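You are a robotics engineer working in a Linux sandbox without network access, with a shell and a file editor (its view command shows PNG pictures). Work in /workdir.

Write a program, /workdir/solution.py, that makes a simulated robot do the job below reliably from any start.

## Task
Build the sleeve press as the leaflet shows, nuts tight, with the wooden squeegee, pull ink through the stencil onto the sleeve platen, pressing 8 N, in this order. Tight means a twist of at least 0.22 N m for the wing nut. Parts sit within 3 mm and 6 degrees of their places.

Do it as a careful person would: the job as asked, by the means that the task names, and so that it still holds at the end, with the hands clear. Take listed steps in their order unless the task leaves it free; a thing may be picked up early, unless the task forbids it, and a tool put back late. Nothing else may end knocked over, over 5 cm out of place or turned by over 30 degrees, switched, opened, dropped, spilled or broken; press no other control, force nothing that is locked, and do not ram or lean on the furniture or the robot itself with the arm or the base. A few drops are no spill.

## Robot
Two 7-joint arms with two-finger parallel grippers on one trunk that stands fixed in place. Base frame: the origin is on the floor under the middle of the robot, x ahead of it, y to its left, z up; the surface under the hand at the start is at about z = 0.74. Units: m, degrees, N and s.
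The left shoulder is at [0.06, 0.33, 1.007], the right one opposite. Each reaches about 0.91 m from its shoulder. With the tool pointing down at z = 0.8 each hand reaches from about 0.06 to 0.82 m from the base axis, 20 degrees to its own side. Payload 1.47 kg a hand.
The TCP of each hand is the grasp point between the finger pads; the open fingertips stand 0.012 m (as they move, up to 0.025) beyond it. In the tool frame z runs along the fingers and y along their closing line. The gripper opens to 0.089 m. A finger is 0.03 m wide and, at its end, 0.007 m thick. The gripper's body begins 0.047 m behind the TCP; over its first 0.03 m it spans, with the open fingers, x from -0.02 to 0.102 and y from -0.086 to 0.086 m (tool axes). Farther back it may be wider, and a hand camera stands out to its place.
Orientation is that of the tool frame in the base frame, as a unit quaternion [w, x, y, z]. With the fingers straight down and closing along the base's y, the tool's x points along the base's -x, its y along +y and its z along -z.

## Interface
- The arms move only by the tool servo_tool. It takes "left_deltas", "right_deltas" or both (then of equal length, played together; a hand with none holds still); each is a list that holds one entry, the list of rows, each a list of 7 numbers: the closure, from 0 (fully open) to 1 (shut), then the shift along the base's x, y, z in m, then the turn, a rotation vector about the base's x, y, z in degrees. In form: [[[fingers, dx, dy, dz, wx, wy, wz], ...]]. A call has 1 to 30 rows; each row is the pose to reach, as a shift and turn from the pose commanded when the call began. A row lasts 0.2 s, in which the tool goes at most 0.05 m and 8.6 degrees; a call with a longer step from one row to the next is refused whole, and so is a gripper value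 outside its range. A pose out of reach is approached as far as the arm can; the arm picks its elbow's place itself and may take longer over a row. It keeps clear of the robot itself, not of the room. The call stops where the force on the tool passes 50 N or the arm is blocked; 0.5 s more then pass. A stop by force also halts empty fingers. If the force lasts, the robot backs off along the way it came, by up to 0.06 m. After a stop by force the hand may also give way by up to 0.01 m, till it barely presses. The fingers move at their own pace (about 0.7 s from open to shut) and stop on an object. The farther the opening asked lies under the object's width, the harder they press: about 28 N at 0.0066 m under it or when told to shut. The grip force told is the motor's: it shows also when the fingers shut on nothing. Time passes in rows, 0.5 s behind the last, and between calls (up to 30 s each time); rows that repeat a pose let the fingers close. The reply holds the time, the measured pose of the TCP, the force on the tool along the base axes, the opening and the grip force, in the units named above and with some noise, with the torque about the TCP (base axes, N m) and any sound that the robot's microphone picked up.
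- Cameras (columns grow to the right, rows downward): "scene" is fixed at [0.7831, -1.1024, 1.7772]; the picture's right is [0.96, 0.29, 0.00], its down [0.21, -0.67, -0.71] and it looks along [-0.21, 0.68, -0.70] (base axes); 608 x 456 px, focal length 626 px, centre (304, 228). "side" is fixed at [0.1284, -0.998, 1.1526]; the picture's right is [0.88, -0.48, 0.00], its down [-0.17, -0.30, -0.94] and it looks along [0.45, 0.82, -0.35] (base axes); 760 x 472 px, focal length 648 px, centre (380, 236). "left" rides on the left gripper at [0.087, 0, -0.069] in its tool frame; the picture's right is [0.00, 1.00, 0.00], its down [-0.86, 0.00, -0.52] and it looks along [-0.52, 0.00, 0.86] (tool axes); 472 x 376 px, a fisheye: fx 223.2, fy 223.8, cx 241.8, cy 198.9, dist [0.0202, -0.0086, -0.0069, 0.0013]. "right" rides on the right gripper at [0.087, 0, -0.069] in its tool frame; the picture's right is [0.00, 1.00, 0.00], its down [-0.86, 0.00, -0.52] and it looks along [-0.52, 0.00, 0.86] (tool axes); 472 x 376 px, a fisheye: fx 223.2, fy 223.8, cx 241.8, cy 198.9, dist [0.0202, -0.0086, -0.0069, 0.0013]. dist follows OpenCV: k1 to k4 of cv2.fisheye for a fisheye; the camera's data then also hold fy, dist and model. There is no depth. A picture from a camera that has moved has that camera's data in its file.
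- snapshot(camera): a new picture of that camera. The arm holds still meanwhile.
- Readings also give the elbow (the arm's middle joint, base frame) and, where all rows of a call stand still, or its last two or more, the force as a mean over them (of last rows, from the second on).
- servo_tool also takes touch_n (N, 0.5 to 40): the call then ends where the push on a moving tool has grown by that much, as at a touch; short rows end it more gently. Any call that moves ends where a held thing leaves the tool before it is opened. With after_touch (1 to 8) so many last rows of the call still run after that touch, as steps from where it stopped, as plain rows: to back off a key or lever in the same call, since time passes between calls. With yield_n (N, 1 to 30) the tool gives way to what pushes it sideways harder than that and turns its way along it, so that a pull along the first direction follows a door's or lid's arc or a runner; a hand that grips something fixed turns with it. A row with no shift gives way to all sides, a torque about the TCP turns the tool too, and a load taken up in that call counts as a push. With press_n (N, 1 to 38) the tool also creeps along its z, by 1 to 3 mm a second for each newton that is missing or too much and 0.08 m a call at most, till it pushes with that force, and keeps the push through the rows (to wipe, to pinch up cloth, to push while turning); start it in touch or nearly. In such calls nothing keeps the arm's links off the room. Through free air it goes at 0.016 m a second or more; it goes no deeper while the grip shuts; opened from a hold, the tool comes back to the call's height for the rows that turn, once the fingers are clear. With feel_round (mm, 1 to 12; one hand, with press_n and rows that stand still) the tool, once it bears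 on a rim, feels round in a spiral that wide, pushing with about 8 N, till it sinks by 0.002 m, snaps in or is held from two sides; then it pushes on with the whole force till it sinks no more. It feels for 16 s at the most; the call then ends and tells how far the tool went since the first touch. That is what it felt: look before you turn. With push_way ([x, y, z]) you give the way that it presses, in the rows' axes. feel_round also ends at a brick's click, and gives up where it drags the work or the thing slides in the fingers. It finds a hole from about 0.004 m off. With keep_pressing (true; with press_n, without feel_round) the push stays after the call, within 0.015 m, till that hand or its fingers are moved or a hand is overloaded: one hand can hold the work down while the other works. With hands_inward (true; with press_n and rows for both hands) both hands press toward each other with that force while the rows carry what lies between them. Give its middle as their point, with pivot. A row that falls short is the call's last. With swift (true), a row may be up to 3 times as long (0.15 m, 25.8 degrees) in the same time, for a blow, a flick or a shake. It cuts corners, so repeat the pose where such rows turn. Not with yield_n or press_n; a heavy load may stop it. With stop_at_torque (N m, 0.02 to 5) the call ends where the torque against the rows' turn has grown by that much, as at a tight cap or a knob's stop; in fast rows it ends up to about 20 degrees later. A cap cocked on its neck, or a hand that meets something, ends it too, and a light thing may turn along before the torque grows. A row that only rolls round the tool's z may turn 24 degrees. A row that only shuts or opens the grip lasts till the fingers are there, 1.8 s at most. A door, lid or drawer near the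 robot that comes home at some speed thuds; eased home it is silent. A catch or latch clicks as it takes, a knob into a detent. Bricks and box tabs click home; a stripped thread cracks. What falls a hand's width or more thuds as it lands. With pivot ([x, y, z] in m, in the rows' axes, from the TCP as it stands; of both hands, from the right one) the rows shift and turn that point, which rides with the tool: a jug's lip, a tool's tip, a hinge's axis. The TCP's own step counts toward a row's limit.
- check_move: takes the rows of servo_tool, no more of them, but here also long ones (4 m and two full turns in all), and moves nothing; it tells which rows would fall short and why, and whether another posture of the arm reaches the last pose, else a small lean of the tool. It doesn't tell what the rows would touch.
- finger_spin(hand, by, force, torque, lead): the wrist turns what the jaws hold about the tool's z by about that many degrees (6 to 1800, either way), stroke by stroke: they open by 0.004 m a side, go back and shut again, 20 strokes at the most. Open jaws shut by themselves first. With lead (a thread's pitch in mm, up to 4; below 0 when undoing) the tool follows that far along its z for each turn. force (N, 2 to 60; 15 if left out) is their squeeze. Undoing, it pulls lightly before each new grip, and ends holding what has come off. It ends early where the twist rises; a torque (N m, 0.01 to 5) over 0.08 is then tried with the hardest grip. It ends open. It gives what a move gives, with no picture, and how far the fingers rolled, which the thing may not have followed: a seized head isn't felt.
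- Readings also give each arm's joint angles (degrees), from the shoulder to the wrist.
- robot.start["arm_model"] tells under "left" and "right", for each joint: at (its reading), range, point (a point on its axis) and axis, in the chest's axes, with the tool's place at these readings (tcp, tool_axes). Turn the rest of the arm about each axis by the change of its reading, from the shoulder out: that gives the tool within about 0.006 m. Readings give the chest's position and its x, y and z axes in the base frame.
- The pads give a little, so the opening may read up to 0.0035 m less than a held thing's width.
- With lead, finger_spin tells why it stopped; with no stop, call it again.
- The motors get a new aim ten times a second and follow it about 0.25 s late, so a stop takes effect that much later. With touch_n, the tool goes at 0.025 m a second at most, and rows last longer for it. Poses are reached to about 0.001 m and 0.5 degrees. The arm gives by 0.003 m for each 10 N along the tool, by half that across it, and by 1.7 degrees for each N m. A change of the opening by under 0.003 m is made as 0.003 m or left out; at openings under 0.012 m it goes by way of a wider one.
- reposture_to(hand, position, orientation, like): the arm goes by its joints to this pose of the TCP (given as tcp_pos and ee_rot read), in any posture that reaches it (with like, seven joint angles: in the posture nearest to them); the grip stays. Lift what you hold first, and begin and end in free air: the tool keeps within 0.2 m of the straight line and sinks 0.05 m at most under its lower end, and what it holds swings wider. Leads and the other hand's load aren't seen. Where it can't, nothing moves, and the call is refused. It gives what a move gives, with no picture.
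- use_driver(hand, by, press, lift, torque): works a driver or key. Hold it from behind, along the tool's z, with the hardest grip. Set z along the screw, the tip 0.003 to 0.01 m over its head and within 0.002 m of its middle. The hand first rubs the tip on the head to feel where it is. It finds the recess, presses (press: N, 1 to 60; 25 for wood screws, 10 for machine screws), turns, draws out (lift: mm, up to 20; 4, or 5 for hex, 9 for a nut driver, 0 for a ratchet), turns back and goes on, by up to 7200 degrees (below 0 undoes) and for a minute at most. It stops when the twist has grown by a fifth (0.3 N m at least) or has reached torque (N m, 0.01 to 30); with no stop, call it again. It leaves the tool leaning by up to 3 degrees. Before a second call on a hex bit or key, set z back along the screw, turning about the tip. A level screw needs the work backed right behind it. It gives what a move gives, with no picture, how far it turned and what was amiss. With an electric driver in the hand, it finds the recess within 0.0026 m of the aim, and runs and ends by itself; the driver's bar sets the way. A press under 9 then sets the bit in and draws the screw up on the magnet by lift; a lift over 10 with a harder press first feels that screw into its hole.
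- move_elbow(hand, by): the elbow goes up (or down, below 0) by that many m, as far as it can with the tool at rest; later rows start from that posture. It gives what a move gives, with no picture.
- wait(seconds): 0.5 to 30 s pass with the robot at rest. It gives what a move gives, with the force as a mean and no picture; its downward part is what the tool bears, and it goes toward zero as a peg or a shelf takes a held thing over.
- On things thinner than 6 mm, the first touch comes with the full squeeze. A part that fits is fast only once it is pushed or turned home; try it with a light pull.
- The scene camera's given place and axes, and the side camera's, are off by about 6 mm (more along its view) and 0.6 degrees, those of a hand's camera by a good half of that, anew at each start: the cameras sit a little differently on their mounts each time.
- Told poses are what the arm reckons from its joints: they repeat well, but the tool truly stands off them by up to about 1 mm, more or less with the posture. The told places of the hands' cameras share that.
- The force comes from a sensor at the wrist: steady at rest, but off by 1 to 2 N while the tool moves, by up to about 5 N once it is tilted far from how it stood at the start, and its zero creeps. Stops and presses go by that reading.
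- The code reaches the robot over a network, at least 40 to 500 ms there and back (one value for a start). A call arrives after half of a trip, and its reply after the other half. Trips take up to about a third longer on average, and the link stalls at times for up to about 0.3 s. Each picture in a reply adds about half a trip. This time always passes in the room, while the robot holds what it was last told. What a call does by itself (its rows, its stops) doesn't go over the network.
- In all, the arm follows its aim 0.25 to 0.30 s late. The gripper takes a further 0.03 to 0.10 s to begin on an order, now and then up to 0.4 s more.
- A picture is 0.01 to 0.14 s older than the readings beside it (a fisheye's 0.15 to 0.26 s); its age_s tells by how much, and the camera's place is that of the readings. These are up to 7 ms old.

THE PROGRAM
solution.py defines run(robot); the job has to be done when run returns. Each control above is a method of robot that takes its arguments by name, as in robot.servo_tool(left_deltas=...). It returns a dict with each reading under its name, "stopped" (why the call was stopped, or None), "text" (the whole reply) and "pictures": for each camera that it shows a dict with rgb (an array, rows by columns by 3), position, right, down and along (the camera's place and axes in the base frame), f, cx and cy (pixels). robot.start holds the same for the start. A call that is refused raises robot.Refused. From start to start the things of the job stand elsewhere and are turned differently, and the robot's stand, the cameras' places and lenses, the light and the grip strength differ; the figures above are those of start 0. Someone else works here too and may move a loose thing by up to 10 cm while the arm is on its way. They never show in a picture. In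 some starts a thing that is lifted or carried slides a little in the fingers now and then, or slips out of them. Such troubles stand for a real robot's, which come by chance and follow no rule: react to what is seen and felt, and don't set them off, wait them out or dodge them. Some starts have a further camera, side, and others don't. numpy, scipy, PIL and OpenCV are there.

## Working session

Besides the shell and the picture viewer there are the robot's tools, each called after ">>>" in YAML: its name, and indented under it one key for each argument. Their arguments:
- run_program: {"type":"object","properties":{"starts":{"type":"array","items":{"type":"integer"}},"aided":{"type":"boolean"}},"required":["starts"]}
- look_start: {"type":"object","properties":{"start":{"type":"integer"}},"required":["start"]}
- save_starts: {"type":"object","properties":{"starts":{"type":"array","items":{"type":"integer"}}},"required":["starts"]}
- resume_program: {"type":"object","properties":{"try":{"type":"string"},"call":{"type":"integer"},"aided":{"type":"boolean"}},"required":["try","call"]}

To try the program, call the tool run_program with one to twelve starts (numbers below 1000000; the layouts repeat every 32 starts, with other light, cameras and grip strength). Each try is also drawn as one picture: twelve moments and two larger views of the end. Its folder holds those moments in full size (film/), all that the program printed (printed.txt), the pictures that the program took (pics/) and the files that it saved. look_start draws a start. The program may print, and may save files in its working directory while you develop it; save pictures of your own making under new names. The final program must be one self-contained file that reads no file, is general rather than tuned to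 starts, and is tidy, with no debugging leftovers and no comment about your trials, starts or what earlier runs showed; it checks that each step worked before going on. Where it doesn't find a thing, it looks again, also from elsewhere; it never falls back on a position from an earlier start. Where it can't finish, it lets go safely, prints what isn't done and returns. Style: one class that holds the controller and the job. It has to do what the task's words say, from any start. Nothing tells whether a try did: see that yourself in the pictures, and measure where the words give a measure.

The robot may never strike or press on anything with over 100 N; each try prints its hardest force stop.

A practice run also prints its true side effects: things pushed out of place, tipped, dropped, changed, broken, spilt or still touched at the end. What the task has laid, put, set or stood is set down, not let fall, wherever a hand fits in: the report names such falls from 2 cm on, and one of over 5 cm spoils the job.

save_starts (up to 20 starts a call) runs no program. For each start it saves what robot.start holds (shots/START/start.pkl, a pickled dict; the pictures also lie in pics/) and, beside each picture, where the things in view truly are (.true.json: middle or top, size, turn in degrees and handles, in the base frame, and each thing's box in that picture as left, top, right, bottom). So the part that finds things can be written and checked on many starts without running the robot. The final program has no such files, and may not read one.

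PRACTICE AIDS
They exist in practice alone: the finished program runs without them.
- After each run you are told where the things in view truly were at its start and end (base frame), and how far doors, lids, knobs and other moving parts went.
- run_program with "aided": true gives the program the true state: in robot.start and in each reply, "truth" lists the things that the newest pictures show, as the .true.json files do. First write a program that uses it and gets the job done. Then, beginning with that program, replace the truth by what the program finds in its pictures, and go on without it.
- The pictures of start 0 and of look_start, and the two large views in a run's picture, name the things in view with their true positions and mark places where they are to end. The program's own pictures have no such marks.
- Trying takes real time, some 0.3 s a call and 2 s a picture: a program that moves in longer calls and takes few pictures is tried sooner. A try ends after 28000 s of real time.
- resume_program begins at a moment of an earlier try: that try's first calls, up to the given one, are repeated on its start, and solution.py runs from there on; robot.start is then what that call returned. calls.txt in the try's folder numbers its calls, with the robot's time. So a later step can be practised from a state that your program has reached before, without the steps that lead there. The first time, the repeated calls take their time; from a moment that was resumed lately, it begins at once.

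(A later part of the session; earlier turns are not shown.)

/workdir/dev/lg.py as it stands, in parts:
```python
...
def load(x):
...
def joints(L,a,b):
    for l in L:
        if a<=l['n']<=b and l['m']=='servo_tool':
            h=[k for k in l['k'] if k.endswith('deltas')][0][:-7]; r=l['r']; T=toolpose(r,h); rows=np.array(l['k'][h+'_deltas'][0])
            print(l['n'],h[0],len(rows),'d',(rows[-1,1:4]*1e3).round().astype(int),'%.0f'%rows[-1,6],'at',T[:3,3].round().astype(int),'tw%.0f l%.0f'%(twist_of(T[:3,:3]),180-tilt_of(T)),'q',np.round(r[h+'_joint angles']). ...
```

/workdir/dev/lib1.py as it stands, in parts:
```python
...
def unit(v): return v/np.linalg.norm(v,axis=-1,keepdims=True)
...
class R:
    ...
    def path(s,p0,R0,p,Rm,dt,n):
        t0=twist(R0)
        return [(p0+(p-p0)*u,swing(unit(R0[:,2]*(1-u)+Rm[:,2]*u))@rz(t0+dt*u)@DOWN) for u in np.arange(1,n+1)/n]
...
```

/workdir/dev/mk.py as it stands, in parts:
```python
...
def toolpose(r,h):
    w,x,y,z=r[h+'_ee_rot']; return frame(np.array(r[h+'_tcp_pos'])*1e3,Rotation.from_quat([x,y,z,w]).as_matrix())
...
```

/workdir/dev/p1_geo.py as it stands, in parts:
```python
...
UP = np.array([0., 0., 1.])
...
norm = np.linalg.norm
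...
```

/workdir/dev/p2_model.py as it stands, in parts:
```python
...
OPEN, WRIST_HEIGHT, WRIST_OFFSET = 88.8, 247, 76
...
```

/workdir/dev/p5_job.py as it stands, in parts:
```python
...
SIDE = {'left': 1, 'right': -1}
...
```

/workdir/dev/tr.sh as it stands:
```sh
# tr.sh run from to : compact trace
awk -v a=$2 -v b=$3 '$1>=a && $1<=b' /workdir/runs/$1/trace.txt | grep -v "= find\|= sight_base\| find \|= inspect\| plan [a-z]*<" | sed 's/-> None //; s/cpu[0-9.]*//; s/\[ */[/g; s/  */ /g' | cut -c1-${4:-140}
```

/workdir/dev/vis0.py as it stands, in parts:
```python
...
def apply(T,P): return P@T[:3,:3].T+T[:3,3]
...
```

```bash
cd /workdir/dev && bash tr.sh 035_start467 690 870 150 | grep -v "refine fitted\|genexpr" | head -90
```

```text
 691.7 #396 = descend <102.4 -105.0 88.7|7> 0 -> -0.4 F [-0.7 1. -0.6] M-0.03 w3.6 <102.6 -105.1 88.2|7>
 696.8 #399 = sink 845.8 [-0.7 1. -0.7] -> 850.4 F [-0.7 0.9 -0.5] M-0.02 w3.6 <101.9 -104.7 79.7|7>
 698.4 #400 = feel_round <101.9 -104.7 79.7|7> 2.1 1.8 -> False F [-6.9 -4.4 11.4] M-0.04 w3.6 <101.9 -105.5 77.3|7>
 700.5 #402 = sink 845.8 [-0.7 1. -0.7] -> 848.0 F [0.3 0.1 -0.2] M-0.05 w3.6 <101.8 -105.5 77.3|7>
 701.9 #403 = grip 14 F [-0.7 1. -0.4] M-0.02 w14.0 <100.4 -104.7 77.2|7>
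 701.9 #403 screw_down nut<104.5 -105.8 40.0|0> t0
 701.9 #403 come_over nut<104.5 -105.8 40.0|0> t0
 705.0 #405 = come_over -> <104.5 -105.8 77.2|0> F [-0.3 0.5 -0.7] M-0.01 w46.8 
 709.6 #407 = descend <104.5 -105.8 77.2|0> -> -0.1 F [-0.9 0.8 0. ] M0.00 w46.8 <103.5 -106.9 77.1|0>
 711.1 #408 = grip 9 F [-0.6 0.9 -0.2] M0.00 w9.9 <103.5 -107.0 77.0|0>
 713.8 #409 = descend <104.5 -105.8 72.0|0> 5 -> 1.0 F [-1. 0.9 -0.3] M-0.01 w9.9 <103.9 -105.8 73.0|0>
 717.2 #411 = spin <104.5 -105.8 72.2|0> -55.8 20 -> False F [-0.5 0.8 -0.4] M0.00 w8.8 <104.4 -108.2 72.9|0>
 718.8 #412 = grip 47 F [-0.6 0.7 -0.3] M0.00 w46.8 <104.4 -108.0 72.9|0>
 721.1 #413 = spin <104.5 -105.8 72.9|0> 191 23 -> False F [-0.4 0.9 -0.3] M0.00 w46.8 <104.4 -108.5 72.7|0>
 722.7 #414 = grip 9 F [1. 1.5 -0.1] M0.02 w9.7 <104.6 -108.1 72.7|0>
 724.4 #415 = descend <104.5 -105.8 67.7|0> 5 -> 3.7 F [-0.5 1. 0.2] M0.00 w9.2 <104.1 -107.5 71.4|0>
 726.4 #417 = spin <104.5 -105.8 72.1|0> -181.3 20 -> False F [1.4 0.8 0.1] M0.02 w9.7 <103.4 -108.4 73.0|0>
 727.9 #418 = grip 47 F [-0.5 0.8 -0.1] M0.00 w46.8 <103.3 -108.1 73.0|0>
 729.3 #419 = spin <104.5 -105.8 73.0|0> 11 23 -> False F [0. 0.7 -0.3] M-0.01 w46.8 <104.4 -106.7 73.0|0>
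 730.9 #420 = grip 9 F [-0.6 0.7 0. ] M-0.01 w9.7 <103.7 -105.8 72.8|0>
 733.0 #421 = descend <104.5 -105.8 67.8|0> 5 -> 3.7 F [-0.6 0.8 0.4] M-0.01 w9.2 <104.2 -106.5 71.5|0>
 735.2 #423 = spin <104.5 -105.8 72.6|0> -177.2 20 -> False F [-1.3 0.9 -0.4] M0.02 w9.9 <103.2 -106.9 72.3|0>
 736.7 #424 = grip 47 F [-0.7 0.7 -0.2] M-0.01 w46.8 <103.2 -106.9 72.4|0>
 738.0 #425 = spin <104.5 -105.8 72.4|0> 11 23 -> False F [-0.8 0.6 -0.3] M0.00 w46.8 <103.1 -106.6 72.4|0>
 739.5 #426 = grip 9 F [-0.7 0.7 -0.1] M-0.01 w9.7 <103.1 -106.9 72.2|0>
 741.3 #427 = descend <104.5 -105.8 67.2|0> 5 -> 4.0 F [-0.8 0.7 0.4] M-0.01 w9.7 <103.2 -106.8 71.2|0>
 744.6 #429 = spin <104.5 -105.8 72.5|0> -142.8 20 -> False F [-0.7 0.8 -0.1] M-0.01 w9.7 <102.8 -107.9 72.5|0>
 746.1 #430 = grip 47 F [-0.6 0.7 -0.2] M-0.01 w46.3 <102.3 -107.0 72.6|0>
 747.5 #431 = spin <104.5 -105.8 72.6|0> 11 23 -> False F [-0.6 0.7 0. ] M-0.01 w46.3 <103.1 -107.8 72.6|0>
 749.0 #432 = grip 9 F [-0.6 0.7 -0.1] M-0.01 w9.2 <103.0 -107.7 72.6|0>
 750.7 #433 = descend <104.5 -105.8 67.6|0> 5 -> 3.7 F [-0.6 0.6 0.3] M0.00 w9.2 <103.2 -106.5 71.3|0>
 752.9 #435 = spin <104.5 -105.8 72.6|0> -150.2 20 -> False F [-1.8 1.4 -0.4] M0.01 w9.7 <103.1 -107.5 72.6|0>
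 754.4 #436 = grip 47 F [-0.6 0.6 -0.2] M-0.01 w46.3 <103.5 -108.5 72.6|0>
 755.8 #437 = spin <104.5 -105.8 72.6|0> 11 23 -> False F [-0.6 0.7 -0.3] M-0.01 w46.3 <103.3 -105.7 72.5|0>
 757.5 #438 = grip 9 F [-0.6 0.6 -0.3] M-0.01 w9.2 <103.3 -105.7 72.6|0>
 759.4 #439 = descend <104.5 -105.8 67.6|0> 5 -> 3.9 F [-0.6 0.6 0.3] M-0.01 w9.2 <103.6 -106.7 71.5|0>
 761.4 #441 = spin <104.5 -105.8 72.4|0> -137.5 20 -> False F [-2.7 2.1 -0.4] M0.03 w9.7 <103.0 -106.4 72.2|0>
 762.9 #442 = grip 47 F [-0.6 0.7 -0.1] M-0.01 w46.8 <104.2 -108.0 72.1|0>
 764.4 #443 = spin <104.5 -105.8 72.1|0> 11 23 -> False F [-0.7 0.7 -0.2] M-0.01 w46.8 <102.6 -105.8 72.0|0>
 766.1 #444 = grip 9 F [-0.5 0.7 -0.2] M-0.01 w9.2 <103.2 -106.7 72.1|0>
 768.0 #445 = descend <104.5 -105.8 67.1|0> 5 -> 4.0 F [-0.6 0.9 0.3] M-0.01 w9.2 <103.1 -106.7 71.1|0>
 771.6 #447 = spin <104.5 -105.8 72.1|0> -125.5 20 -> False F [-1.6 0.8 -0.5] M0.02 w9.9 <104.1 -106.3 72.4|0>
 773.2 #448 = grip 47 F [-0.8 0.4 -0.2] M-0.01 w46.8 <104.1 -106.3 72.5|0>
 774.2 #449 = spin <104.5 -105.8 72.5|0> 191 23 -> False F [-0.6 0.7 0. ] M-0.02 w46.8 <104.0 -106.3 72.5|0>
 774.2 #449 !! screw_down the nut does not run down
 774.2 #449 SETBACK nut the nut does not run down
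 775.7 #450 untangle
 781.6 #452 inspect nut<104.5 -105.8 35.9|0> t0
 790.6 #458 locate nut ['<103.9 -105.2 37.2|2> 0.81+0.63', '<92.7 -88.0 0.2|2> 0.30+0.35', '<96.8 -119.9 25.4|23> 0.09+0.60']
 790.6 #458 refine close_look moved [-0.5 0.5 1.3] turn [0.7 1.1 1.5] sup 0.63 vs wing nut [-1.1 -0.2 -2.1] t0
 790.6 #459 = plan -> plan(grasp(right w3 l14 g0) fit><99.7 -105.0 77.1|14> c2.9) F [-0.6 0.7 -0.1] M-0.01 w88.8 
 790.6 #459 pick nut<103.9 -105.2 37.2|1> t1 grasp(right w3 l14 g0)
 802.7 #463 refine pick moved [-0.2 -0.5 -0.8] turn [-0. -0. -0.8] sup 0.58 vs wing nut [-1.3 -0.6 -3. ] t0
 808.1 #466 = descend <100.6 -102.5 74.4|13> -> -0.2 F [-0.5 0.8 -0.1] M-0.02 w13.6 <100.8 -102.1 74.2|13>
 809.4 #467 = grip -7 F [-3.4 0.2 0.2] M-0.04 w3.6 <100.0 -102.2 74.3|13>
 811.2 #468 !! pick it is fast already
 811.2 #468 SETBACK nut it is fast already
 812.5 #469 = grip 14 F [-0.8 0.8 -0.1] M-0.01 w14.0 <101.4 -102.6 74.2|13>
 814.2 #470 untangle
 817.8 #471 survey
 847.2 #488 take_stock [8]
 847.2 #488 locate screen ['<36.5 355.4 -9.9|0> 0.80+0.57', '<-264.0 482.1 -9.9|0> 0.00+0.20']
 847.2 #488 locate platen ['<-122.6 -207.2 -17.9|0> 0.94+0.79']
 847.2 #488 locate squeegee ['<41.1 210.0 -18.0|0> 0.85+0.49', '<-46.0 241.0 57.0|0> 0.21+0.24', '<1.0 244.3 -18.0|0> 0.12+0.19']
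 847.2 #488 locate riser ['<-1.7 -295.8 -18.0|0> 0.97+0.73']
 847.2 #488 locate pad ['<-143.7 399.4 -3.0|90> 0.95+0.82', '<-105.7 341.5 -3.0|90> 0.92+0.79', '<-1.2 328.5 5.8|90> 0.43+0.25']
 847.2 #488 locate fork ['<-29.0 209.8 -10.0|90> 0.92+0.75', '<-38.2 332.9 13.8|0> 0.24+0.55', '<-14.2 409.2 -9.2|0> 0.24+0.52']
 847.2 #488 locate nut ['<-38.9 -453.9 -18.5|64> 0.78+0.62', '<-114.1 365.5 2.2|1> 0.04+0.67', '<104.4 15.6 42.4|57> 0.40+0.24']
 847.2 #488 screw_down nut<103.6 -105.8 37.1|1> t1
 847.2 #488 come_over nut<103.6 -105.8 37.1|1> t1
```

```bash
cd /workdir/dev && bash tr.sh 035_start472 1490 1600 150 | grep -v "refine fitted\|genexpr" | head -50; echo; bash tr.sh 035_start471 1440 1600 150 | grep -v "refine fitted\|genexpr" | head -50
```

```text
1503.1 #845 put_away
1503.1 #845 insert <-13.8 210.0 39.1|0> 19 4
1512.0 #849 = descend <-13.8 210.0 66.5|0> 0 -> 0.1 F [-0.2 -0.1 -1.3] M-0.01 w22.0 <-13.7 210.5 66.6|0>
1518.9 #852 = sink 806.4 [-0.3 -0.3 -1.2] -> 815.6 F [0.1 -0.2 -0.3] M-0.02 w22.0 <-13.9 209.8 45.8|0>
1526.1 #855 = feel_round <-13.9 209.8 45.8|0> 1.3 1.8 -> False F [1.3 -0.5 1.9] M-0.06 w22.0 <-13.7 209.6 45.7|0>
1528.4 #857 = sink 806.4 [-0.3 -0.3 -1.2] -> 815.4 F [0.2 -0.8 -0.5] M-0.04 w22.0 <-14.5 210.0 45.6|0>
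1535.8 #860 = feel_round <-13.9 209.8 45.8|0> 1.7 2.2 -> False F [1. -1.5 2.3] M-0.07 w22.0 <-14.5 210.0 45.4|0>
1538.0 #862 = sink 806.4 [-0.3 -0.3 -1.2] -> 815.2 F [-0.1 -0.6 0.3] M-0.03 w22.0 <-14.6 210.3 45.4|0>
1545.1 #865 = feel_round <-13.9 209.8 45.8|0> 2.1 2.6 -> False F [1.1 -2. 3.5] M-0.09 w22.0 <-12.5 211.2 45.4|0>
1547.5 #867 = sink 806.4 [-0.3 -0.3 -1.2] -> 815.3 F [0.1 -0.4 0. ] M-0.04 w22.0 <-13.5 211.6 45.5|0>
1557.6 #871 = feel_round <-13.9 209.8 45.8|0> 2.5 3.0 -> False F [-1.1 0.7 4.9] M0.01 w22.0 <-15.5 209.5 45.1|1>
1559.1 #872 = sink 806.4 [-0.3 -0.3 -1.2] -> 815.0 F [-0.6 0.2 0.7] M-0.01 w22.0 <-16.1 208.4 45.2|1>
1559.1 #872 !! insert it does not go down
1559.1 #872 !! put_away it does not go down
1559.1 #872 SETBACK away it does not go down
1565.4 #876 = descend <-13.8 210.0 36.1|0> 9 -> 9.0 F [-0.3 0. -0.6] M-0.02 w22.0 <-13.9 210.4 45.1|0>
1566.7 #877 = grip 31 F [-0.3 -0.3 -0.5] M-0.02 w30.8 <-13.9 210.4 45.1|0>
1568.5 #878 untangle
1568.5 #878 put_away
1568.5 #878 inspect squeegee<-13.9 210.5 -12.3|0> t0
1577.0 #884 locate squeegee ['<-13.4 211.6 -18.0|0> 0.81+0.36']

1444.0 #885 = descend <-133.5 446.2 67.0|0> 0 -> -0.2 F [-0.1 -0.2 -0.9] M-0.02 w22.0 <-134.1 445.5 66.8|0>
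1452.5 #888 = sink 806.8 [0.1 0. -1. ] -> 809.4 F [-0.1 0.1 0.1] M-0.02 w22.0 <-133.3 448.1 39.7|1>
1453.7 #889 = grip 31 F [0.3 -0.1 -0.1] M-0.02 w30.8 <-133.3 448.1 39.7|1>
1455.2 #890 inspect squeegee<-133.6 448.0 -18.0|1> t1
1461.0 #896 locate squeegee ['<-124.6 471.8 -19.0|90> 0.96+0.74']
1461.0 #896 inspect squeegee<-124.6 471.8 -19.0|90> t90
1467.2 #902 locate squeegee ['<-123.5 471.5 -19.0|90> 0.95+0.60']
1467.2 #903 = plan -> plan(grasp(left w60 l-26 g0) stage><36.6 396.7 34.2|64> c1.9) F [0.1 0.4 0. ] M-0.01 w88.4 
1467.2 #903 pick squeegee<-123.5 471.5 -19.0|90> t90 grasp(left w60 l-26 g0)
1474.4 #907 refine pick moved [-0.1 0.6 -0.2] turn [-0. 0. 0.2] sup 0.54 vs wooden squeegee [-0.2 0.3 -0.5] t90
1481.7 #910 = descend <-117.5 523.9 -1.9|26> -> -0.5 F [0.4 0. -0.7] M-0.05 w69.7 <-117.6 523.8 -2.5|26>
1482.9 #911 = grip 50 F [-0.2 -0.2 -0.5] M-0.02 w59.9 <-117.5 523.6 -2.2|26>
1484.5 #912 set_down <36.6 396.7 34.2|64>
1494.5 #915 = descend <36.6 396.7 29.2|64> 10 -> 5.0 F [0.1 -0.6 0.2] M-0.01 w59.9 <36.5 397.0 34.2|64>
1495.7 #916 = grip 69 F [0.1 -0.3 -0.4] M-0.02 w69.1 <36.5 397.0 34.2|64>
1497.4 #917 inspect squeegee<39.7 380.3 -17.8|0> t0
1506.2 #923 locate squeegee ['<39.5 380.9 -18.0|0> 0.85+0.52']
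1506.2 #924 = plan -> plan(grasp(left w22 l0 g0) fit><-133.3 446.2 39.5|0> c0.0) F [-0.2 0.1 -0.1] M-0.02 w88.7 
1506.2 #924 pick squeegee<39.5 380.9 -18.0|0> t0 grasp(left w22 l0 g0)
1511.2 #928 refine pick moved [0.4 -0.2 -1.1] turn [-0. -0. -0.1] sup 0.50 vs wooden squeegee [0.4 0.2 -0.9] t0
1517.1 #931 = descend <39.9 380.8 39.5|0> -> -1.1 F [-0.1 0. -0.3] M-0.01 w30.8 <39.5 380.0 38.4|0>
1518.2 #932 = grip 12 F [-0.5 0. 0.4] M-0.01 w22.0 <39.7 380.1 39.5|0>
1523.3 #937 insert <-133.6 446.3 39.5|0> 19 4
1525.4 #939 = descend <-133.6 446.3 66.9|0> 0 -> 0.1 F [-0.3 0.4 -0.6] M-0.02 w22.0 <-133.5 446.2 67.0|0>
1533.3 #942 = sink 806.7 [-0.4 0. -0.8] -> 809.0 F [-0.4 0.1 -0.1] M-0.02 w22.0 <-133.5 446.2 39.3|0>
1534.5 #943 = grip 31 F [-0.4 0. -0.4] M-0.02 w31.1 <-133.5 446.2 39.4|0>
1534.5 #943 confirm squeegee<-133.3 446.0 -18.0|0> t0
1539.0 #948 refine confirm moved [0.1 0.4 -1.9] turn [-0.2 -0.8 0.1] sup 0.57 vs wooden squeegee [-0.4 0.5 -1.7] t0
```

```bash
cd /workdir/dev && python -c "
from lg import *
r,L=load('035_start467'); joints(L,400,450)" | cut -c1-150; python -c "
from lg import *
r,L=load('035_start474'); joints(L,100,140)" | cut -c1-150;  bash tr.sh 035_start474 150 260 150 | grep -v "refine fitted\|genexpr" | head -50
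```

```text
400 r 1 d [ 0  0 -2] 0 at [723 -94 848] tw1 l7 q [167, -73, -104, 61, -74, 82, 46] e [348, -343, 1079]  
401 r 1 d [-1 -1  0] 0 at [723 -94 848] tw0 l7 q [167, -73, -104, 61, -74, 82, 46] e [348, -343, 1079]  
402 r 2 d [ 0  0 -2] 0 at [723 -94 848] tw1 l7 q [167, -73, -104, 61, -74, 82, 46] e [348, -343, 1079]  the force on the tool changed by as muc 
403 r 2 d [0 0 0] 0 at [721 -94 848] tw1 l7 q [167, -73, -104, 62, -74, 82, 46] e [348, -345, 1080]  
404 r 5 d [ 0  0 22] 0 at [722 -94 870] tw1 l7 q [168, -72, -103, 60, -73, 84, 45] e [346, -341, 1088]  
405 r 1 d [ 4 -1 -2] -0 at [724 -96 868] tw0 l1 q [175, -80, -90, 44, -83, 96, 39] e [352, -304, 1060]  
406 r 1 d [  1   1 -15] 0 at [724 -95 863] tw0 l1 q [175, -80, -90, 44, -83, 96, 39] e [352, -301, 1058]  OUT
407 r 15 d [  1   1 -15] 0 at [724 -96 848] tw0 l0 q [176, -81, -91, 43, -83, 96, 39] e [353, -299, 1051]  
408 r 2 d [0 0 0] 0 at [724 -96 848] tw0 l0 q [176, -81, -91, 43, -83, 96, 39] e [353, -299, 1051]  
409 r 6 d [ 1  1 -5] -0 at [725 -95 844] tw1 l0 q [176, -82, -91, 43, -83, 95, 39] e [353, -299, 1049]  
410 r 1 d [0 0 2] 0 at [724 -95 843] tw1 l0 q [175, -82, -91, 44, -83, 95, 39] e [353, -302, 1049]  
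411 r 3 d [2 0 0] -56 at [725 -97 844] tw-23 l0 q [175, -83, -88, 44, -87, 96, 62] e [354, -302, 1045]  OUT
412 r 2 d [0 0 0] 0 at [725 -97 844] tw-22 l0 q [175, -83, -88, 44, -87, 96, 62] e [354, -302, 1045]  
413 r 9 d [0 2 0] -169 at [725 -97 843] tw126 l0 q [175, -81, -94, 44, -81, 94, -87] e [353, -302, 1052]  OUT
414 r 2 d [0 0 0] 0 at [725 -97 843] tw126 l0 q [175, -81, -94, 44, -81, 94, -87] e [353, -302, 1052]  
415 r 6 d [ 0  2 -5] 0 at [725 -96 842] tw126 l0 q [175, -81, -94, 44, -81, 94, -87] e [353, -301, 1051]  the force on the tool changed by as muc 
416 r 1 d [0 0 2] 0 at [724 -96 843] tw126 l0 q [175, -81, -94, 44, -81, 94, -87] e [353, -303, 1052]  
417 r 12 d [1 1 0] 179 at [724 -97 844] tw111 l0 q [176, -82, -90, 43, -84, 96, -72] e [353, -300, 1048]  OUT
418 r 2 d [0 0 0] 0 at [724 -97 844] tw111 l0 q [176, -82, -90, 43, -84, 96, -72] e [353, -300, 1048]  
419 r 3 d [1 2 0] 11 at [725 -96 844] tw122 l1 q [175, -82, -90, 44, -84, 95, -82] e [353, -301, 1048]  
420 r 2 d [0 0 0] 0 at [724 -95 844] tw122 l1 q [175, -82, -90, 44, -84, 95, -82] e [353, -302, 1048]  
421 r 6 d [ 1  0 -5] -0 at [725 -95 842] tw122 l1 q [175, -82, -90, 44, -84, 95, -82] e [354, -302, 1048]  the force on the tool changed by as muc 
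422 r 1 d [0 0 2] 0 at [724 -95 843] tw122 l1 q [175, -82, -90, 45, -84, 95, -82] e [354, -303, 1048]  
423 r 9 d [1 1 0] -177 at [724 -96 843] tw79 l0 q [175, -81, -92, 45, -83, 95, -39] e [353, -304, 1049]  OUT
424 r 2 d [0 0 0] 0 at [724 -96 843] tw79 l0 q [175, -81, -92, 45, -83, 95, -39] e [353, -304, 1049]  
425 r 3 d [1 1 0] 11 at [724 -95 843] tw87 l0 q [175, -81, -92, 45, -83, 95, -47] e [353, -304, 1050]  
426 r 2 d [0 0 0] 0 at [724 -96 843] tw88 l0 q [175, -81, -92, 45, -83, 95, -48] e [353, -304, 1050]  
427 r 6 d [ 1  1 -5] 0 at [724 -96 842] tw88 l0 q [175, -81, -92, 45, -83, 95, -48] e [353, -304, 1049]  the force on the tool changed by as muc 
428 r 1 d [0 0 2] 0 at [723 -96 843] tw88 l0 q [175, -81, -92, 45, -83, 95, -48] e [354, -305, 1050]  
429 r 9 d [2 1 0] -143 at [724 -97 843] tw86 l0 q [175, -81, -92, 45, -83, 95, -46] e [354, -305, 1050]  OUT
430 r 2 d [0 0 0] 0 at [723 -96 843] tw86 l0 q [175, -81, -92, 45, -83, 95, -46] e [353, -305, 1050]  
431 r 3 d [2 1 0] 11 at [724 -97 843] tw95 l0 q [175, -81, -92, 44, -83, 95, -56] e [353, -301, 1050]  
432 r 2 d [0 0 0] 0 at [724 -96 843] tw95 l0 q [175, -81, -92, 44, -83, 95, -56] e [353, -301, 1050]  
433 r 6 d [ 2  2 -5] -0 at [724 -95 842] tw95 l0 q [176, -81, -92, 43, -83, 95, -56] e [353, -299, 1049]  the force on the tool changed by as muc 
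434 r 1 d [0 0 2] 0 at [724 -96 843] tw95 l0 q [176, -81, -92, 44, -83, 95, -56] e [353, -300, 1050]  
435 r 9 d [2 1 0] -150 at [724 -96 843] tw71 l0 q [176, -83, -88, 44, -87, 97, -32] e [354, -301, 1045]  OUT
436 r 2 d [0 0 0] 0 at [724 -97 843] tw72 l0 q [175, -83, -88, 44, -87, 97, -32] e [354, -301, 1045]  
437 r 3 d [1 3 0] 11 at [724 -94 843] tw82 l0 q [175, -83, -88, 44, -87, 96, -43] e [354, -302, 1045]  
438 r 2 d [0 0 0] 0 at [724 -94 843] tw82 l0 q [175, -83, -88, 44, -87, 96, -42] e [354, -302, 1045]  
439 r 6 d [ 1  0 -5] 0 at [724 -96 842] tw82 l0 q [175, -83, -88, 44, -87, 96, -43] e [354, -302, 1045]  the force on the tool changed by as muc 
440 r 1 d [0 0 2] 0 at [724 -95 843] tw82 l0 q [175, -83, -88, 44, -87, 96, -43] e [354, -303, 1045]  
441 r 9 d [1 1 0] -138 at [724 -95 843] tw59 l0 q [175, -83, -88, 44, -86, 96, -20] e [354, -301, 1046]  OUT
442 r 2 d [0 0 0] 0 at [725 -97 843] tw59 l0 q [175, -83, -88, 44, -86, 96, -20] e [354, -301, 1046]  
443 r 3 d [0 2 0] 11 at [723 -95 843] tw70 l0 q [175, -83, -88, 44, -86, 96, -30] e [354, -302, 1046]  
444 r 2 d [0 0 0] 0 at [724 -96 843] tw70 l0 q [175, -83, -88, 44, -86, 96, -30] e [354, -302, 1046]  
445 r 6 d [ 1  1 -5] -0 at [724 -96 842] tw70 l0 q [175, -83, -88, 44, -86, 96, -30] e [354, -302, 1046]  the force on the tool changed by as muc 
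446 r 1 d [0 0 2] 0 at [724 -95 843] tw70 l0 q [175, -83, -88, 44, -86, 96, -30] e [354, -302, 1046]  
447 r 9 d [2 1 0] -126 at [725 -95 843] tw-55 l0 q [176, -81, -92, 44, -82, 95, 94] e [353, -299, 1050]  
448 r 2 d [0 0 0] 0 at [725 -95 843] tw-55 l0 q [176, -81, -92, 44, -82, 95, 94] e [353, -299, 1050]  
449 r 9 d [0 0 0] -169 at [725 -95 843] tw-45 l0 q [176, -81, -92, 44, -82, 95, 84] e [353, -300, 1050]  OUT
450 r 5 d [ 0  0 25] 0 at [724 -95 859] tw-45 l0 q [176, -80, -92, 43, -82, 96, 84] e [352, -297, 1058]  OUT
101 r 4 d [-61  35   1] 0 at [ 417 -420  871] tw61 l14 q [56, -48, -76, 146, -42, 53, -48] e [-14, -530, 1214]  
103 r 1 d [ 31 -18   0] -1 at [ 448 -438  871] tw59 l14 q [63, -46, -82, 140, -42, 53, -48] e [14, -537, 1216]  
104 r 2 d [  0   0 -82] 0 at [ 448 -437  788] tw60 l14 q [75, -45, -101, 142, -51, 40, -46] e [55, -549, 1208]  
105 r 6 d [ 0  0 -6] -0 at [ 448 -439  784] tw60 l14 q [76, -45, -102, 141, -51, 39, -46] e [57, -550, 1207]  
106 r 2 d [0 0 0] 0 at [ 448 -439  783] tw60 l14 q [76, -45, -102, 141, -51, 39, -46] e [57, -550, 1207]  
107 r 5 d [ 0  0 43] 0 at [ 448 -439  826] tw59 l14 q [69, -44, -92, 141, -46, 45, -48] e [35, -541, 1215]  
108 r 17 d [240 521  47] -29 at [673  52 873] tw34 l14 q [175, -75, -98, 65, -80, 77, 27] e [348, -302, 1078]  OUT
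110 r 5 d [-20  91   0] -3 at [673  54 873] tw34 l14 q [175, -80, -90, 65, -87, 82, 27] e [352, -301, 1059]  OUT
112 r 2 d [-3 58  0] -3 at [673  54 873] tw33 l14 q [175, -81, -89, 65, -89, 83, 28] e [352, -301, 1055]  OUT
113 r 14 d [-225 -493  -47] 26 at [ 447 -438  825] tw60 l14 q [72, -95, -82, 137, -80, 87, -30] e [21, -625, 990]  
114 r 1 d [  1  -1 -36] -0 at [ 448 -440  790] tw60 l14 q [72, -96, -87, 138, -85, 84, -31] e [17, -623, 981]  
115 r 10 d [  0   1 -10] -0 at [ 448 -439  783] tw59 l14 q [71, -97, -88, 138, -86, 84, -31] e [16, -623, 974] : the force on the tool changed by as m
116 r 2 d [0 0 0] 0 at [ 448 -439  783] tw59 l14 q [71, -97, -88, 138, -86, 84, -31] e [16, -623, 974]  
117 r 6 d [ 0  0 88] 0 at [ 449 -439  870] tw59 l14 q [74, -92, -75, 135, -74, 90, -29] e [28, -626, 1009]  
118 r 14 d [-63  88  -3] -76 at [ 385 -351  868] tw-17 l0 q [77, -73, -71, 148, -65, 86, 64] e [47, -610, 1108]  
120 r 5 d [ 49 -77   0] 0 at [ 434 -428  868] tw-17 l0 q [77, -74, -76, 136, -69, 87, 53] e [49, -612, 1102]  
122 r 5 d [-84 -37   0] 0 at [ 350 -464  868] tw-17 l0 q [57, -80, -70, 148, -68, 91, 45] e [-53, -597, 1077]  
125 r 13 d [66 35  3] -69 at [ 416 -430  870] tw-87 l14 q [74, -56, -73, 143, -68, 80, 127] e [44, -569, 1184]  
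127 r 4 d [70  4  0] 0 at [ 486 -425  871] tw-86 l14 q [90, -53, -84, 129, -68, 80, 126] e [114, -560, 1189]  
129 r 1 d [-35  -2   0] -0 at [ 450 -428  870] tw-87 l14 q [82, -54, -78, 137, -68, 80, 126] e [78, -566, 1188]  
130 r 2 d [  0   0 -81] -0 at [ 451 -427  789] tw-87 l14 q [89, -56, -93, 139, -79, 72, 132] e [106, -575, 1170]  
131 r 7 d [ 0 -1 -6] -0 at [ 451 -428  783] tw-87 l14 q [89, -56, -94, 139, -80, 71, 133] e [108, -575, 1169]  
132 r 2 d [0 0 0] 0 at [ 451 -428  783] tw-87 l14 q [89, -56, -94, 139, -80, 71, 133] e [108, -575, 1169]  
133 r 5 d [ 0  0 43] 0 at [ 450 -428  826] tw-87 l14 q [85, -54, -86, 138, -74, 75, 130] e [91, -570, 1181]  
134 r 21 d [238 509  46] 117 at [672  45 874] tw24 l13 q [175, -80, -90, 65, -88, 84, 37] e [352, -303, 1060]  OUT
136 r 5 d [-19  97  -1] 6 at [671  48 873] tw24 l13 q [175, -80, -90, 65, -88, 84, 37] e [352, -301, 1059]  OUT
138 r 2 d [-1 65  0] 6 at [671  48 873] tw24 l13 q [175, -80, -90, 65, -88, 84, 37] e [352, -301, 1059]  OUT
139 r 18 d [-220 -475  -47] -111 at [ 451 -427  826] tw-87 l14 q [87, -73, -82, 138, -84, 92, 132] e [98, -611, 1098]  
140 r 1 d [  0   0 -37] -0 at [ 451 -428  788] tw-87 l14 q [88, -74, -88, 138, -89, 89, 134] e [103, -613, 1087]  
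 155.2 #81 = sink 796.0 [0.3 -0.1 -0.3] -> 829.1 F [0. -0.1 0.1] M-0.01 w19.6 <104.7 -104.9 59.1|0>
 159.0 #83 = feel_round <104.7 -104.9 59.1|0> 1.3 1.8 -> False F [0.1 -0.1 0.3] M-0.01 w19.6 <104.2 -105.3 56.8|0>
 166.5 #85 = sink 796.0 [0.3 -0.1 -0.3] -> 799.1 F [0.1 -0.4 0.4] M0.00 w19.6 <104.7 -105.6 29.1|0>
 167.7 #86 = grip 29 F [0.1 0. 0.3] M-0.01 w28.7 <104.7 -105.6 29.0|0>
 167.7 #86 confirm spacer<105.0 -105.0 0.0|0> t0
 173.5 #91 refine confirm moved [0.2 0.4 1.3] turn [0.1 0.7 -0.4] sup 0.80 vs rail spacer [-0.1 -0.3 1.3] t0
 173.5 #91 inspect spacer<-126.9 -441.2 -30.0|0> t0
 180.3 #97 locate spacer ['<-120.6 -442.6 -18.0|0> 0.91+0.89']
 180.3 #98 = plan -> plan(grasp(right w20 l14 g0) fit><100.3 102.3 30.8|14> c2.7) F [0. -0.3 0. ] M-0.01 w88.4 
 180.3 #98 pick spacer<-120.6 -442.6 -18.0|0> t0 grasp(right w20 l14 g0)
 186.7 #102 refine pick moved [-0.2 -0.5 1.2] turn [-0. -0. -0.7] sup 0.93 vs rail spacer [-0.4 0.9 1.2] t0
 193.9 #105 = descend <-123.5 -447.7 12.8|14> -> 0.9 F [-0.6 -0.1 -0.4] M-0.01 w29.6 <-123.4 -448.7 13.7|14>
 195.0 #106 = grip 10 F [-0.6 -0.1 -0.2] M-0.02 w18.9 <-123.4 -448.7 13.2|14>
 201.5 #111 insert <99.6 101.9 30.8|14> 44 2.5
 202.4 #112 !! insert the hand does not get there
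 202.4 #112 SETBACK spacer the hand does not get there
 210.6 #115 = descend <-123.9 -448.0 10.2|14> 9 -> 2.5 F [-0.8 0. 0.1] M-0.02 w18.9 <-123.8 -448.3 12.7|14>
 211.7 #116 = grip 29 F [-0.7 -0.1 -0.5] M-0.02 w28.7 <-123.7 -448.3 12.7|14>
 213.5 #117 untangle
 213.5 #117 inspect spacer<-120.7 -442.9 -18.1|0> t0
 220.3 #123 locate spacer ['<-120.8 -442.3 -18.0|0> 0.92+0.92']
 220.3 #124 = plan -> plan(grasp(right w20 l14 g0) fit><100.3 102.3 30.8|14> c2.8) F [0. -0.3 0.3] M-0.01 w88.4 
 220.3 #124 pick spacer<-120.8 -442.3 -18.0|0> t0 grasp(right w20 l14 g0)
 226.8 #128 refine pick moved [-0.1 0.4 0. ] turn [0. 0. 0.1] sup 0.92 vs rail spacer [-0.1 1.3 0.1] t0
 234.0 #131 = descend <-121.2 -436.5 12.8|14> -> 0.1 F [0.9 0.4 0.6] M-0.05 w29.6 <-121.1 -436.9 12.9|14>
 235.6 #132 = grip 10 F [0.7 0.2 0.6] M-0.04 w19.6 <-121.1 -436.8 12.9|14>
 244.1 #137 insert <100.6 102.5 30.8|14> 44 2.5
 245.0 #138 !! insert the hand does not get there
 245.0 #138 SETBACK spacer the hand does not get there
 253.7 #141 = descend <-120.3 -437.5 9.9|14> 9 -> 3.2 F [1.1 0.5 0.6] M-0.04 w19.6 <-120.1 -438.0 13.1|14>
 254.9 #142 = grip 29 F [1. 0.3 0.3] M-0.05 w28.7 <-120.1 -438.0 13.1|14>
 256.7 #143 untangle
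 256.7 #143 inspect spacer<-119.7 -443.4 -17.7|1> t1
```

```bash
cd /workdir/dev && cat > t63.py <<'E'
from lg import *
import sys
tot=0
for r in sorted(glob.glob('/workdir/runs/03[035]_*')) if len(sys.argv)<2 else sorted(glob.glob(f'/workdir/runs/{sys.argv[1]}_*')):
    r,L=load(os.path.basename(r)); out=[]; Q={'left':[],'right':[]}
    for l in L:
        if l['m']=='servo_tool':
            h=[k for k in l['k'] if k.endswith('deltas')][0][:-7]; q=np.array(l['r'][h+'_joint angles']); Q[h].append((l['n'],*q,'out of reach' in l['r']['text']))
    s=os.path.basename(r)
    for h in Q:
        a=np.array(Q[h]); lim=(abs(a[:,1])>168)|(abs(a[:,3])>168)
        s+=f" | {h[0]} q1 {a[:,1].min():.0f}..{a[:,1].max():.0f} q3 {a[:,3].min():.0f}..{a[:,3].max():.0f} lim {lim.sum()} out {int(a[:,8].sum())} (lim&out {int((lim&(a[:,8]>0)).sum())})"
    print(s, 'rep',sum(l['m']=='reposture_to' for l in L))
E
python t63.py; python -c "
import pickle,glob
s=pickle.load(open(sorted(glob.glob('/workdir/shots/*/start.pkl'))[0],'rb')); print(s['arm_model']['right'])"
```

```text
030_start390 | l q1 -165..17 q3 11..142 lim 0 out 0 (lim&out 0) | r q1 -51..112 q3 -120..63 lim 0 out 0 (lim&out 0) rep 0
030_start391 | l q1 -175..66 q3 -52..175 lim 2 out 1 (lim&out 1) | r q1 20..176 q3 -124..2 lim 152 out 7 (lim&out 7) rep 1
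030_start393 | l q1 -145..41 q3 -23..151 lim 0 out 0 (lim&out 0) | r q1 -12..51 q3 -41..67 lim 0 out 0 (lim&out 0) rep 0
030_start395 | l q1 -19..63 q3 -118..26 lim 0 out 0 (lim&out 0) | r q1 -59..61 q3 -40..118 lim 0 out 0 (lim&out 0) rep 0
030_start396 | l q1 -150..32 q3 -21..150 lim 0 out 0 (lim&out 0) | r q1 -34..40 q3 -27..43 lim 0 out 0 (lim&out 0) rep 0
030_start398 | l q1 -59..72 q3 -63..60 lim 0 out 0 (lim&out 0) | r q1 -28..42 q3 -21..61 lim 0 out 0 (lim&out 0) rep 0
030_start400 | l q1 -118..26 q3 -4..117 lim 0 out 11 (lim&out 0) | r q1 -34..41 q3 -26..64 lim 0 out 0 (lim&out 0) rep 0
030_start402 | l q1 -78..50 q3 -50..117 lim 0 out 0 (lim&out 0) | r q1 -35..74 q3 -76..120 lim 0 out 0 (lim&out 0) rep 0
030_start408 | l q1 -67..68 q3 -98..115 lim 0 out 0 (lim&out 0) | r q1 -149..63 q3 -65..150 lim 0 out 0 (lim&out 0) rep 0
030_start409 | l q1 -133..40 q3 -15..138 lim 0 out 0 (lim&out 0) | r q1 -126..54 q3 -32..138 lim 0 out 0 (lim&out 0) rep 0
030_start410 | l q1 -64..32 q3 -26..115 lim 0 out 0 (lim&out 0) | r q1 -46..82 q3 -108..46 lim 0 out 0 (lim&out 0) rep 0
030_start414 | l q1 -33..73 q3 -119..31 lim 0 out 0 (lim&out 0) | r q1 -40..59 q3 -43..46 lim 0 out 0 (lim&out 0) rep 0
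033_start451 | l q1 -162..26 q3 -23..147 lim 0 out 0 (lim&out 0) | r q1 -143..59 q3 -28..141 lim 0 out 0 (lim&out 0) rep 0
033_start452 | l q1 -41..108 q3 -111..49 lim 0 out 0 (lim&out 0) | r q1 -158..27 q3 -15..150 lim 0 out 0 (lim&out 0) rep 2
033_start453 | l q1 -142..33 q3 -20..146 lim 0 out 0 (lim&out 0) | r q1 2..113 q3 -120..3 lim 0 out 0 (lim&out 0) rep 0
033_start454 | l q1 -47..164 q3 -120..33 lim 0 out 0 (lim&out 0) | r q1 -40..67 q3 -52..57 lim 0 out 0 (lim&out 0) rep 0
033_start455 | l q1 -81..42 q3 -60..70 lim 0 out 0 (lim&out 0) | r q1 -30..47 q3 -28..60 lim 0 out 0 (lim&out 0) rep 0
033_start456 | l q1 -19..83 q3 -112..43 lim 0 out 0 (lim&out 0) | r q1 -43..67 q3 -56..41 lim 0 out 0 (lim&out 0) rep 0
033_start457 | l q1 -138..44 q3 -32..148 lim 0 out 0 (lim&out 0) | r q1 8..97 q3 -100..15 lim 0 out 0 (lim&out 0) rep 0
033_start458 | l q1 -131..41 q3 -24..143 lim 0 out 0 (lim&out 0) | r q1 -164..174 q3 -124..141 lim 9 out 0 (lim&out 0) rep 0
033_start459 | l q1 -69..104 q3 -117..103 lim 0 out 0 (lim&out 0) | r q1 -151..38 q3 -21..151 lim 0 out 0 (lim&out 0) rep 1
033_start460 | l q1 -134..34 q3 -24..142 lim 0 out 0 (lim&out 0) | r q1 -148..161 q3 -144..143 lim 0 out 0 (lim&out 0) rep 0
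033_start461 | l q1 -156..-7 q3 11..126 lim 0 out 0 (lim&out 0) | r q1 -151..40 q3 -18..149 lim 0 out 0 (lim&out 0) rep 1
033_start462 | l q1 -45..68 q3 -58..53 lim 0 out 0 (lim&out 0) | r q1 -29..44 q3 -24..55 lim 0 out 0 (lim&out 0) rep 0
035_start467 | l q1 -128..35 q3 -18..137 lim 0 out 0 (lim&out 0) | r q1 19..176 q3 -141..1 lim 174 out 20 (lim&out 20) rep 0
035_start468 | l q1 -130..51 q3 -34..138 lim 0 out 0 (lim&out 0) | r q1 -16..91 q3 -114..20 lim 0 out 0 (lim&out 0) rep 0
035_start469 | l q1 -156..24 q3 -15..152 lim 0 out 0 (lim&out 0) | r q1 -6..69 q3 -55..29 lim 0 out 0 (lim&out 0) rep 0
035_start470 | l q1 -38..80 q3 -112..51 lim 0 out 0 (lim&out 0) | r q1 -52..36 q3 -23..74 lim 0 out 0 (lim&out 0) rep 0
035_start471 | l q1 -64..54 q3 -43..73 lim 0 out 0 (lim&out 0) | r q1 -153..34 q3 -19..151 lim 0 out 0 (lim&out 0) rep 1
035_start472 | l q1 -43..89 q3 -95..51 lim 0 out 0 (lim&out 0) | r q1 -7..119 q3 -157..26 lim 0 out 0 (lim&out 0) rep 1
035_start473 | l q1 -155..40 q3 -18..172 lim 1 out 0 (lim&out 0) | r q1 -33..111 q3 -118..52 lim 0 out 0 (lim&out 0) rep 0
035_start474 | l q1 -132..47 q3 -30..128 lim 0 out 0 (lim&out 0) | r q1 -21..175 q3 -102..28 lim 6 out 6 (lim&out 6) rep 0
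035_start475 | l q1 -74..54 q3 -90..118 lim 0 out 0 (lim&out 0) | r q1 -161..65 q3 -60..138 lim 0 out 0 (lim&out 0) rep 0
035_start476 | l q1 -53..38 q3 -23..70 lim 0 out 0 (lim&out 0) | r q1 -16..116 q3 -78..22 lim 0 out 0 (lim&out 0) rep 0
035_start477 | l q1 -175..-27 q3 9..154 lim 1 out 1 (lim&out 1) | r q1 -101..97 q3 -84..126 lim 0 out 0 (lim&out 0) rep 0
035_start478 | l q1 -137..27 q3 -26..140 lim 0 out 0 (lim&out 0) | r q1 -141..57 q3 -40..142 lim 0 out 0 (lim&out 0) rep 0
{'at': [-64.01, -37.63, 47.96, 121.16, 27.0, 86.56, 155.53], 'range': [[-175.0, 175.0], [-116.0, 118.0], [-175.0, 175.0], [-3.0, 181.0], [-175.0, 175.0], [-95.0, 178.0], [-175.0, 175.0]], 'point': [[0.06, -0.33, 0.0], [0.06, -0.33, 0.0], [-0.0184, -0.1692, 0.2321], [0.0289, -0.1772, 0.2535], [0.3584, -0.2884, 0.3019], [0.3584, -0.2884, 0.3019], [0.4276, -0.3199, 0.2049]], 'axis': [[0.0, 0.0, 1.0], [0.8989, 0.4382, 0.0], [-0.2675, 0.5488, 0.792], [0.3442, 0.8222, -0.4534], [0.9086, -0.4134, -0.06], [0.4141, 0.9102, -0.0003], [-0.0002, -0.0002, -1.0]], 'slides': [False, False, False, False, False, False, False], 'tcp': [0.4275, -0.32, 0.0551], 'tool_axes': [[-1.0, -0.0001, 0.0002], [-0.0001, 1.0, -0.0002], [-0.0002, -0.0002, -1.0]]}
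```

```bash
cd /workdir/dev && cat > t64.py <<'E'
from lg import *
import sys
def swivel(r,h):
    S=np.array([60,330*SIDE[h],1007.]); T=toolpose(r,h); E=np.array(r[h+'_elbow'])*1e3; W=apply(T,[0,0,-WRIST_HEIGHT]); a=unit(W-S); e=(E-S)-a*(a@(E-S)); u=unit(UP-a*a[2]); 
    return np.degrees(np.arctan2(e@np.cross(u,a),e@u)), norm(W-S)
if __name__=='__main__':
  for x in sys.argv[1:]:
    r,L=load(x); last=None; s=''
    for l in L:
        if l['m'] in('servo_tool',) and 'right_deltas' in l['k']:
            w,d=swivel(l['r'],'right'); q=l['r']['right_joint angles']
            if last is None or abs(w-last)>9: s+=f" #{l['n']}:{w:.0f}(d{d:.0f},{q[0]:.0f}/{q[1]:.0f}/{q[2]:.0f})"; last=w
    print(x,s[:1300],'\n')
E
python t64.py 035_start474 035_start467 035_start476 030_start391
```

```text
035_start474  #5:-6(d507,45/-12/-25) #8:-45(d442,35/-50/-38) #9:17(d546,45/19/-57) #15:27(d626,65/38/-43) #22:9(d625,44/31/-15) #25:-0(d625,32/30/1) #28:10(d567,49/24/-24) #32:-28(d445,18/-41/-30) #57:-12(d373,37/-17/-42) #59:-0(d440,38/0/-51) #61:-15(d385,31/-18/-54) #64:10(d474,40/11/-58) #73:30(d658,43/47/-39) #92:-25(d324,42/-34/-49) #99:-48(d439,72/-46/-88) #108:-77(d671,175/-75/-98) #112:-87(d672,175/-81/-89) #115:-97(d393,71/-97/-88) #118:-71(d344,77/-73/-71) #125:-55(d369,74/-56/-73) #134:-86(d671,175/-80/-90) #139:-74(d393,87/-73/-82) #144:-87(d331,79/-89/-69) #151:-98(d379,71/-97/-73) #160:27(d699,47/57/-27) #178:40(d616,47/47/-57) #187:14(d721,29/64/-12) #211:25(d571,29/39/-37) #231:38(d547,54/40/-66) #240:24(d701,45/57/-24) #260:-1(d432,47/-2/-43) #262:10(d484,43/12/-49) #264:-7(d412,41/-9/-53) #267:5(d464,40/6/-46) #269:17(d532,35/22/-46) #277:0(d586,-1/37/0) #306:9(d665,29/45/-12) #317:19(d663,37/47/-25) #319:-8(d663,14/45/10) #323:18(d662,36/46/-23) #325:-9(d664,13/45/12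) #329:17(d664,35/46/-21) #331:-10(d665,13/45/13) #335:16(d664,34/46/-21) #337:-11(d663,12/45/14) #341:16(d664,34/46/-20) #343:-11(d664,11/45/14) #347:15(d663,34/46/-19) #349:-12(d664,11/45/15) #353:15(d664,33/46/-19) #355:-12(d662,11/45/15) #359:15(d665,33/46/-19) #361:-12(d664,11/46/15) #365:15(d664,33/46/-19) 

035_start467  #5:-6(d500,42/-12/-23) #8:-42(d445,33/-48/-38) #9:24(d587,38/28/-52) #22:9(d628,43/32/-15) #25:-1(d629,30/31/1) #28:14(d612,45/33/-24) #32:-30(d441,19/-42/-31) #57:-5(d406,48/-8/-38) #59:6(d475,44/8/-42) #61:-5(d414,39/-7/-45) #64:7(d467,45/9/-47) #73:27(d671,38/49/-33) #92:-14(d371,54/-19/-46) #99:8(d452,65/8/-74) #101:-6(d430,74/-6/-73) #104:19(d430,56/21/-58) #110:10(d478,85/11/-54) #112:22(d550,69/28/-49) #116:10(d468,92/10/-63) #118:20(d516,73/23/-56) #120:-0(d440,87/-0/-72) #122:-44(d442,35/-50/-38) #183:-90(d717,176/-82/-94) #232:-69(d636,128/-68/-100) #271:-60(d497,139/-57/-91) #311:-70(d408,77/-68/-78) #327:-61(d473,133/-58/-87) #344:-70(d583,136/-70/-98) #346:-58(d497,140/-56/-91) #369:-101(d645,142/-101/-86) #374:-33(d512,150/-33/-109) #392:-71(d700,176/-73/-103) #405:-83(d707,175/-80/-90) #452:-97(d444,80/-83/-39) #460:-86(d658,163/-80/-85) #471:-104(d441,85/-87/-36) #472:-90(d530,110/-82/-71) #480:-102(d443,83/-86/-37) #490:-86(d683,164/-80/-86) #581:-102(d479,82/-97/-79) #592:-79(d533,141/-75/-85) #604:-69(d535,140/-66/-90) #616:-78(d473,136/-75/-81) #633:-102(d644,142/-101/-86) #638:-30(d538,163/-32/-118) #644:-49(d443,40/-53/-40) #822:-27(d489,117/-26/-101) #824:-36(d572,133/-38/-116) #840:-81(d670,175/-77/-91) #909:-92(d443,75/-80/-40) 

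035_start476  #5:-6(d503,43/-12/-24) #8:-42(d443,34/-49/-38) #9:25(d588,38/29/-54) #22:11(d625,46/32/-19) #25:1(d625,33/30/-2) #28:15(d610,47/34/-26) #32:-31(d442,21/-43/-32) #57:-7(d355,62/-18/-22) #64:3(d471,56/6/-33) #103:14(d674,30/53/-15) #110:-4(d354,49/-17/-13) #117:6(d498,38/12/-26) #137:-22(d443,8/-39/-25) #168:20(d719,-1/66/-18) #201:32(d601,33/40/-49) #240:23(d590,61/34/-41) #241:13(d506,77/17/-46) #243:22(d573,63/31/-43) #247:-39(d443,30/-47/-36) #274:21(d580,53/31/-39) #281:46(d621,58/51/-62) #294:20(d573,54/29/-40) #309:33(d638,28/47/-42) #317:82(d507,116/85/-78) #322:10(d467,91/10/-63) #324:25(d550,71/30/-53) #328:-39(d442,30/-47/-36) #435:9(d460,70/10/-68) #437:23(d525,46/26/-57) #439:11(d461,57/11/-71) #442:35(d508,60/35/-74) #452:18(d435,-2/31/-34) #457:-1(d402,14/-7/-8) #493:-21(d708,10/60/22) #497:8(d709,23/59/-8) #499:-20(d709,10/60/21) #503:9(d708,24/59/-9) #505:-19(d710,11/60/20) #509:10(d709,24/59/-10) #511:-19(d709,11/60/20) #515:10(d709,24/59/-10) #517:-18(d707,11/59/19) #521:10(d710,24/60/-10) #523:-18(d709,11/60/19) #527:10(d709,24/59/-11) #529:-18(d709,12/60/18) #533:11(d708,25/59/-11) #535:-18(d709,12/60/18) #539:10(d709,24/59/-11) #541:-18(d708,11/60/19) #545:11(d709,25/59/-11) #547:-18(d708,11/60/18) #551:11(d709,24/59/-11) #553:-18(d708,12/60/18) #557:11(d707, 

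030_start391  #5:-8(d508,51/-13/-32) #8:-47(d443,39/-52/-40) #9:16(d540,53/18/-58) #15:27(d626,70/38/-44) #19:18(d625,62/34/-32) #22:8(d625,49/31/-15) #25:-1(d624,36/30/2) #28:12(d594,52/29/-23) #32:-31(d443,20/-42/-31) #57:-5(d371,65/-14/-18) #69:5(d435,61/13/-22) #73:18(d702,32/55/-20) #94:-2(d431,48/-2/-42) #96:10(d489,43/13/-48) #98:-6(d417,42/-7/-53) #101:15(d513,36/18/-48) #110:1(d448,60/1/-35) #119:-13(d351,57/-22/-37) #121:-35(d443,26/-45/-34) #151:-54(d682,150/-63/-120) #161:-86(d704,176/-80/-92) #171:-68(d572,131/-62/-87) #183:-88(d679,143/-82/-88) #240:-65(d582,123/-64/-97) #251:-81(d694,175/-78/-92) #345:-71(d406,115/-70/-77) #355:-37(d389,164/-40/-106) #356:-49(d410,171/-57/-116) #358:-58(d412,168/-66/-112) #360:-92(d363,125/-93/-70) #378:-81(d694,176/-77/-91) #423:-72(d684,172/-74/-102) #426:-81(d685,172/-79/-93) #453:-69(d685,173/-73/-105) #494:-105(d552,127/-104/-91) #498:-95(d552,128/-96/-96) #499:-29(d533,160/-31/-118) #505:-46(d443,37/-51/-39) #705:-36(d328,67/-44/-53) #712:-20(d400,73/-21/-69) #714:-7(d435,94/-7/-83) #717:-17(d404,122/-18/-117) #721:30(d626,67/42/-44) #762:-5(d414,98/-7/-46) #764:9(d476,95/10/-53) #766:-10(d404,90/-12/-55) #769:5(d459,90/6/-51) #771:15(d511,91/18/-48) #783:4(d463,80/6/-41) #785:17(d545,71/24/-41) #792:28(d601,59/39/-45) #799:11(d611,24/42/ 
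```

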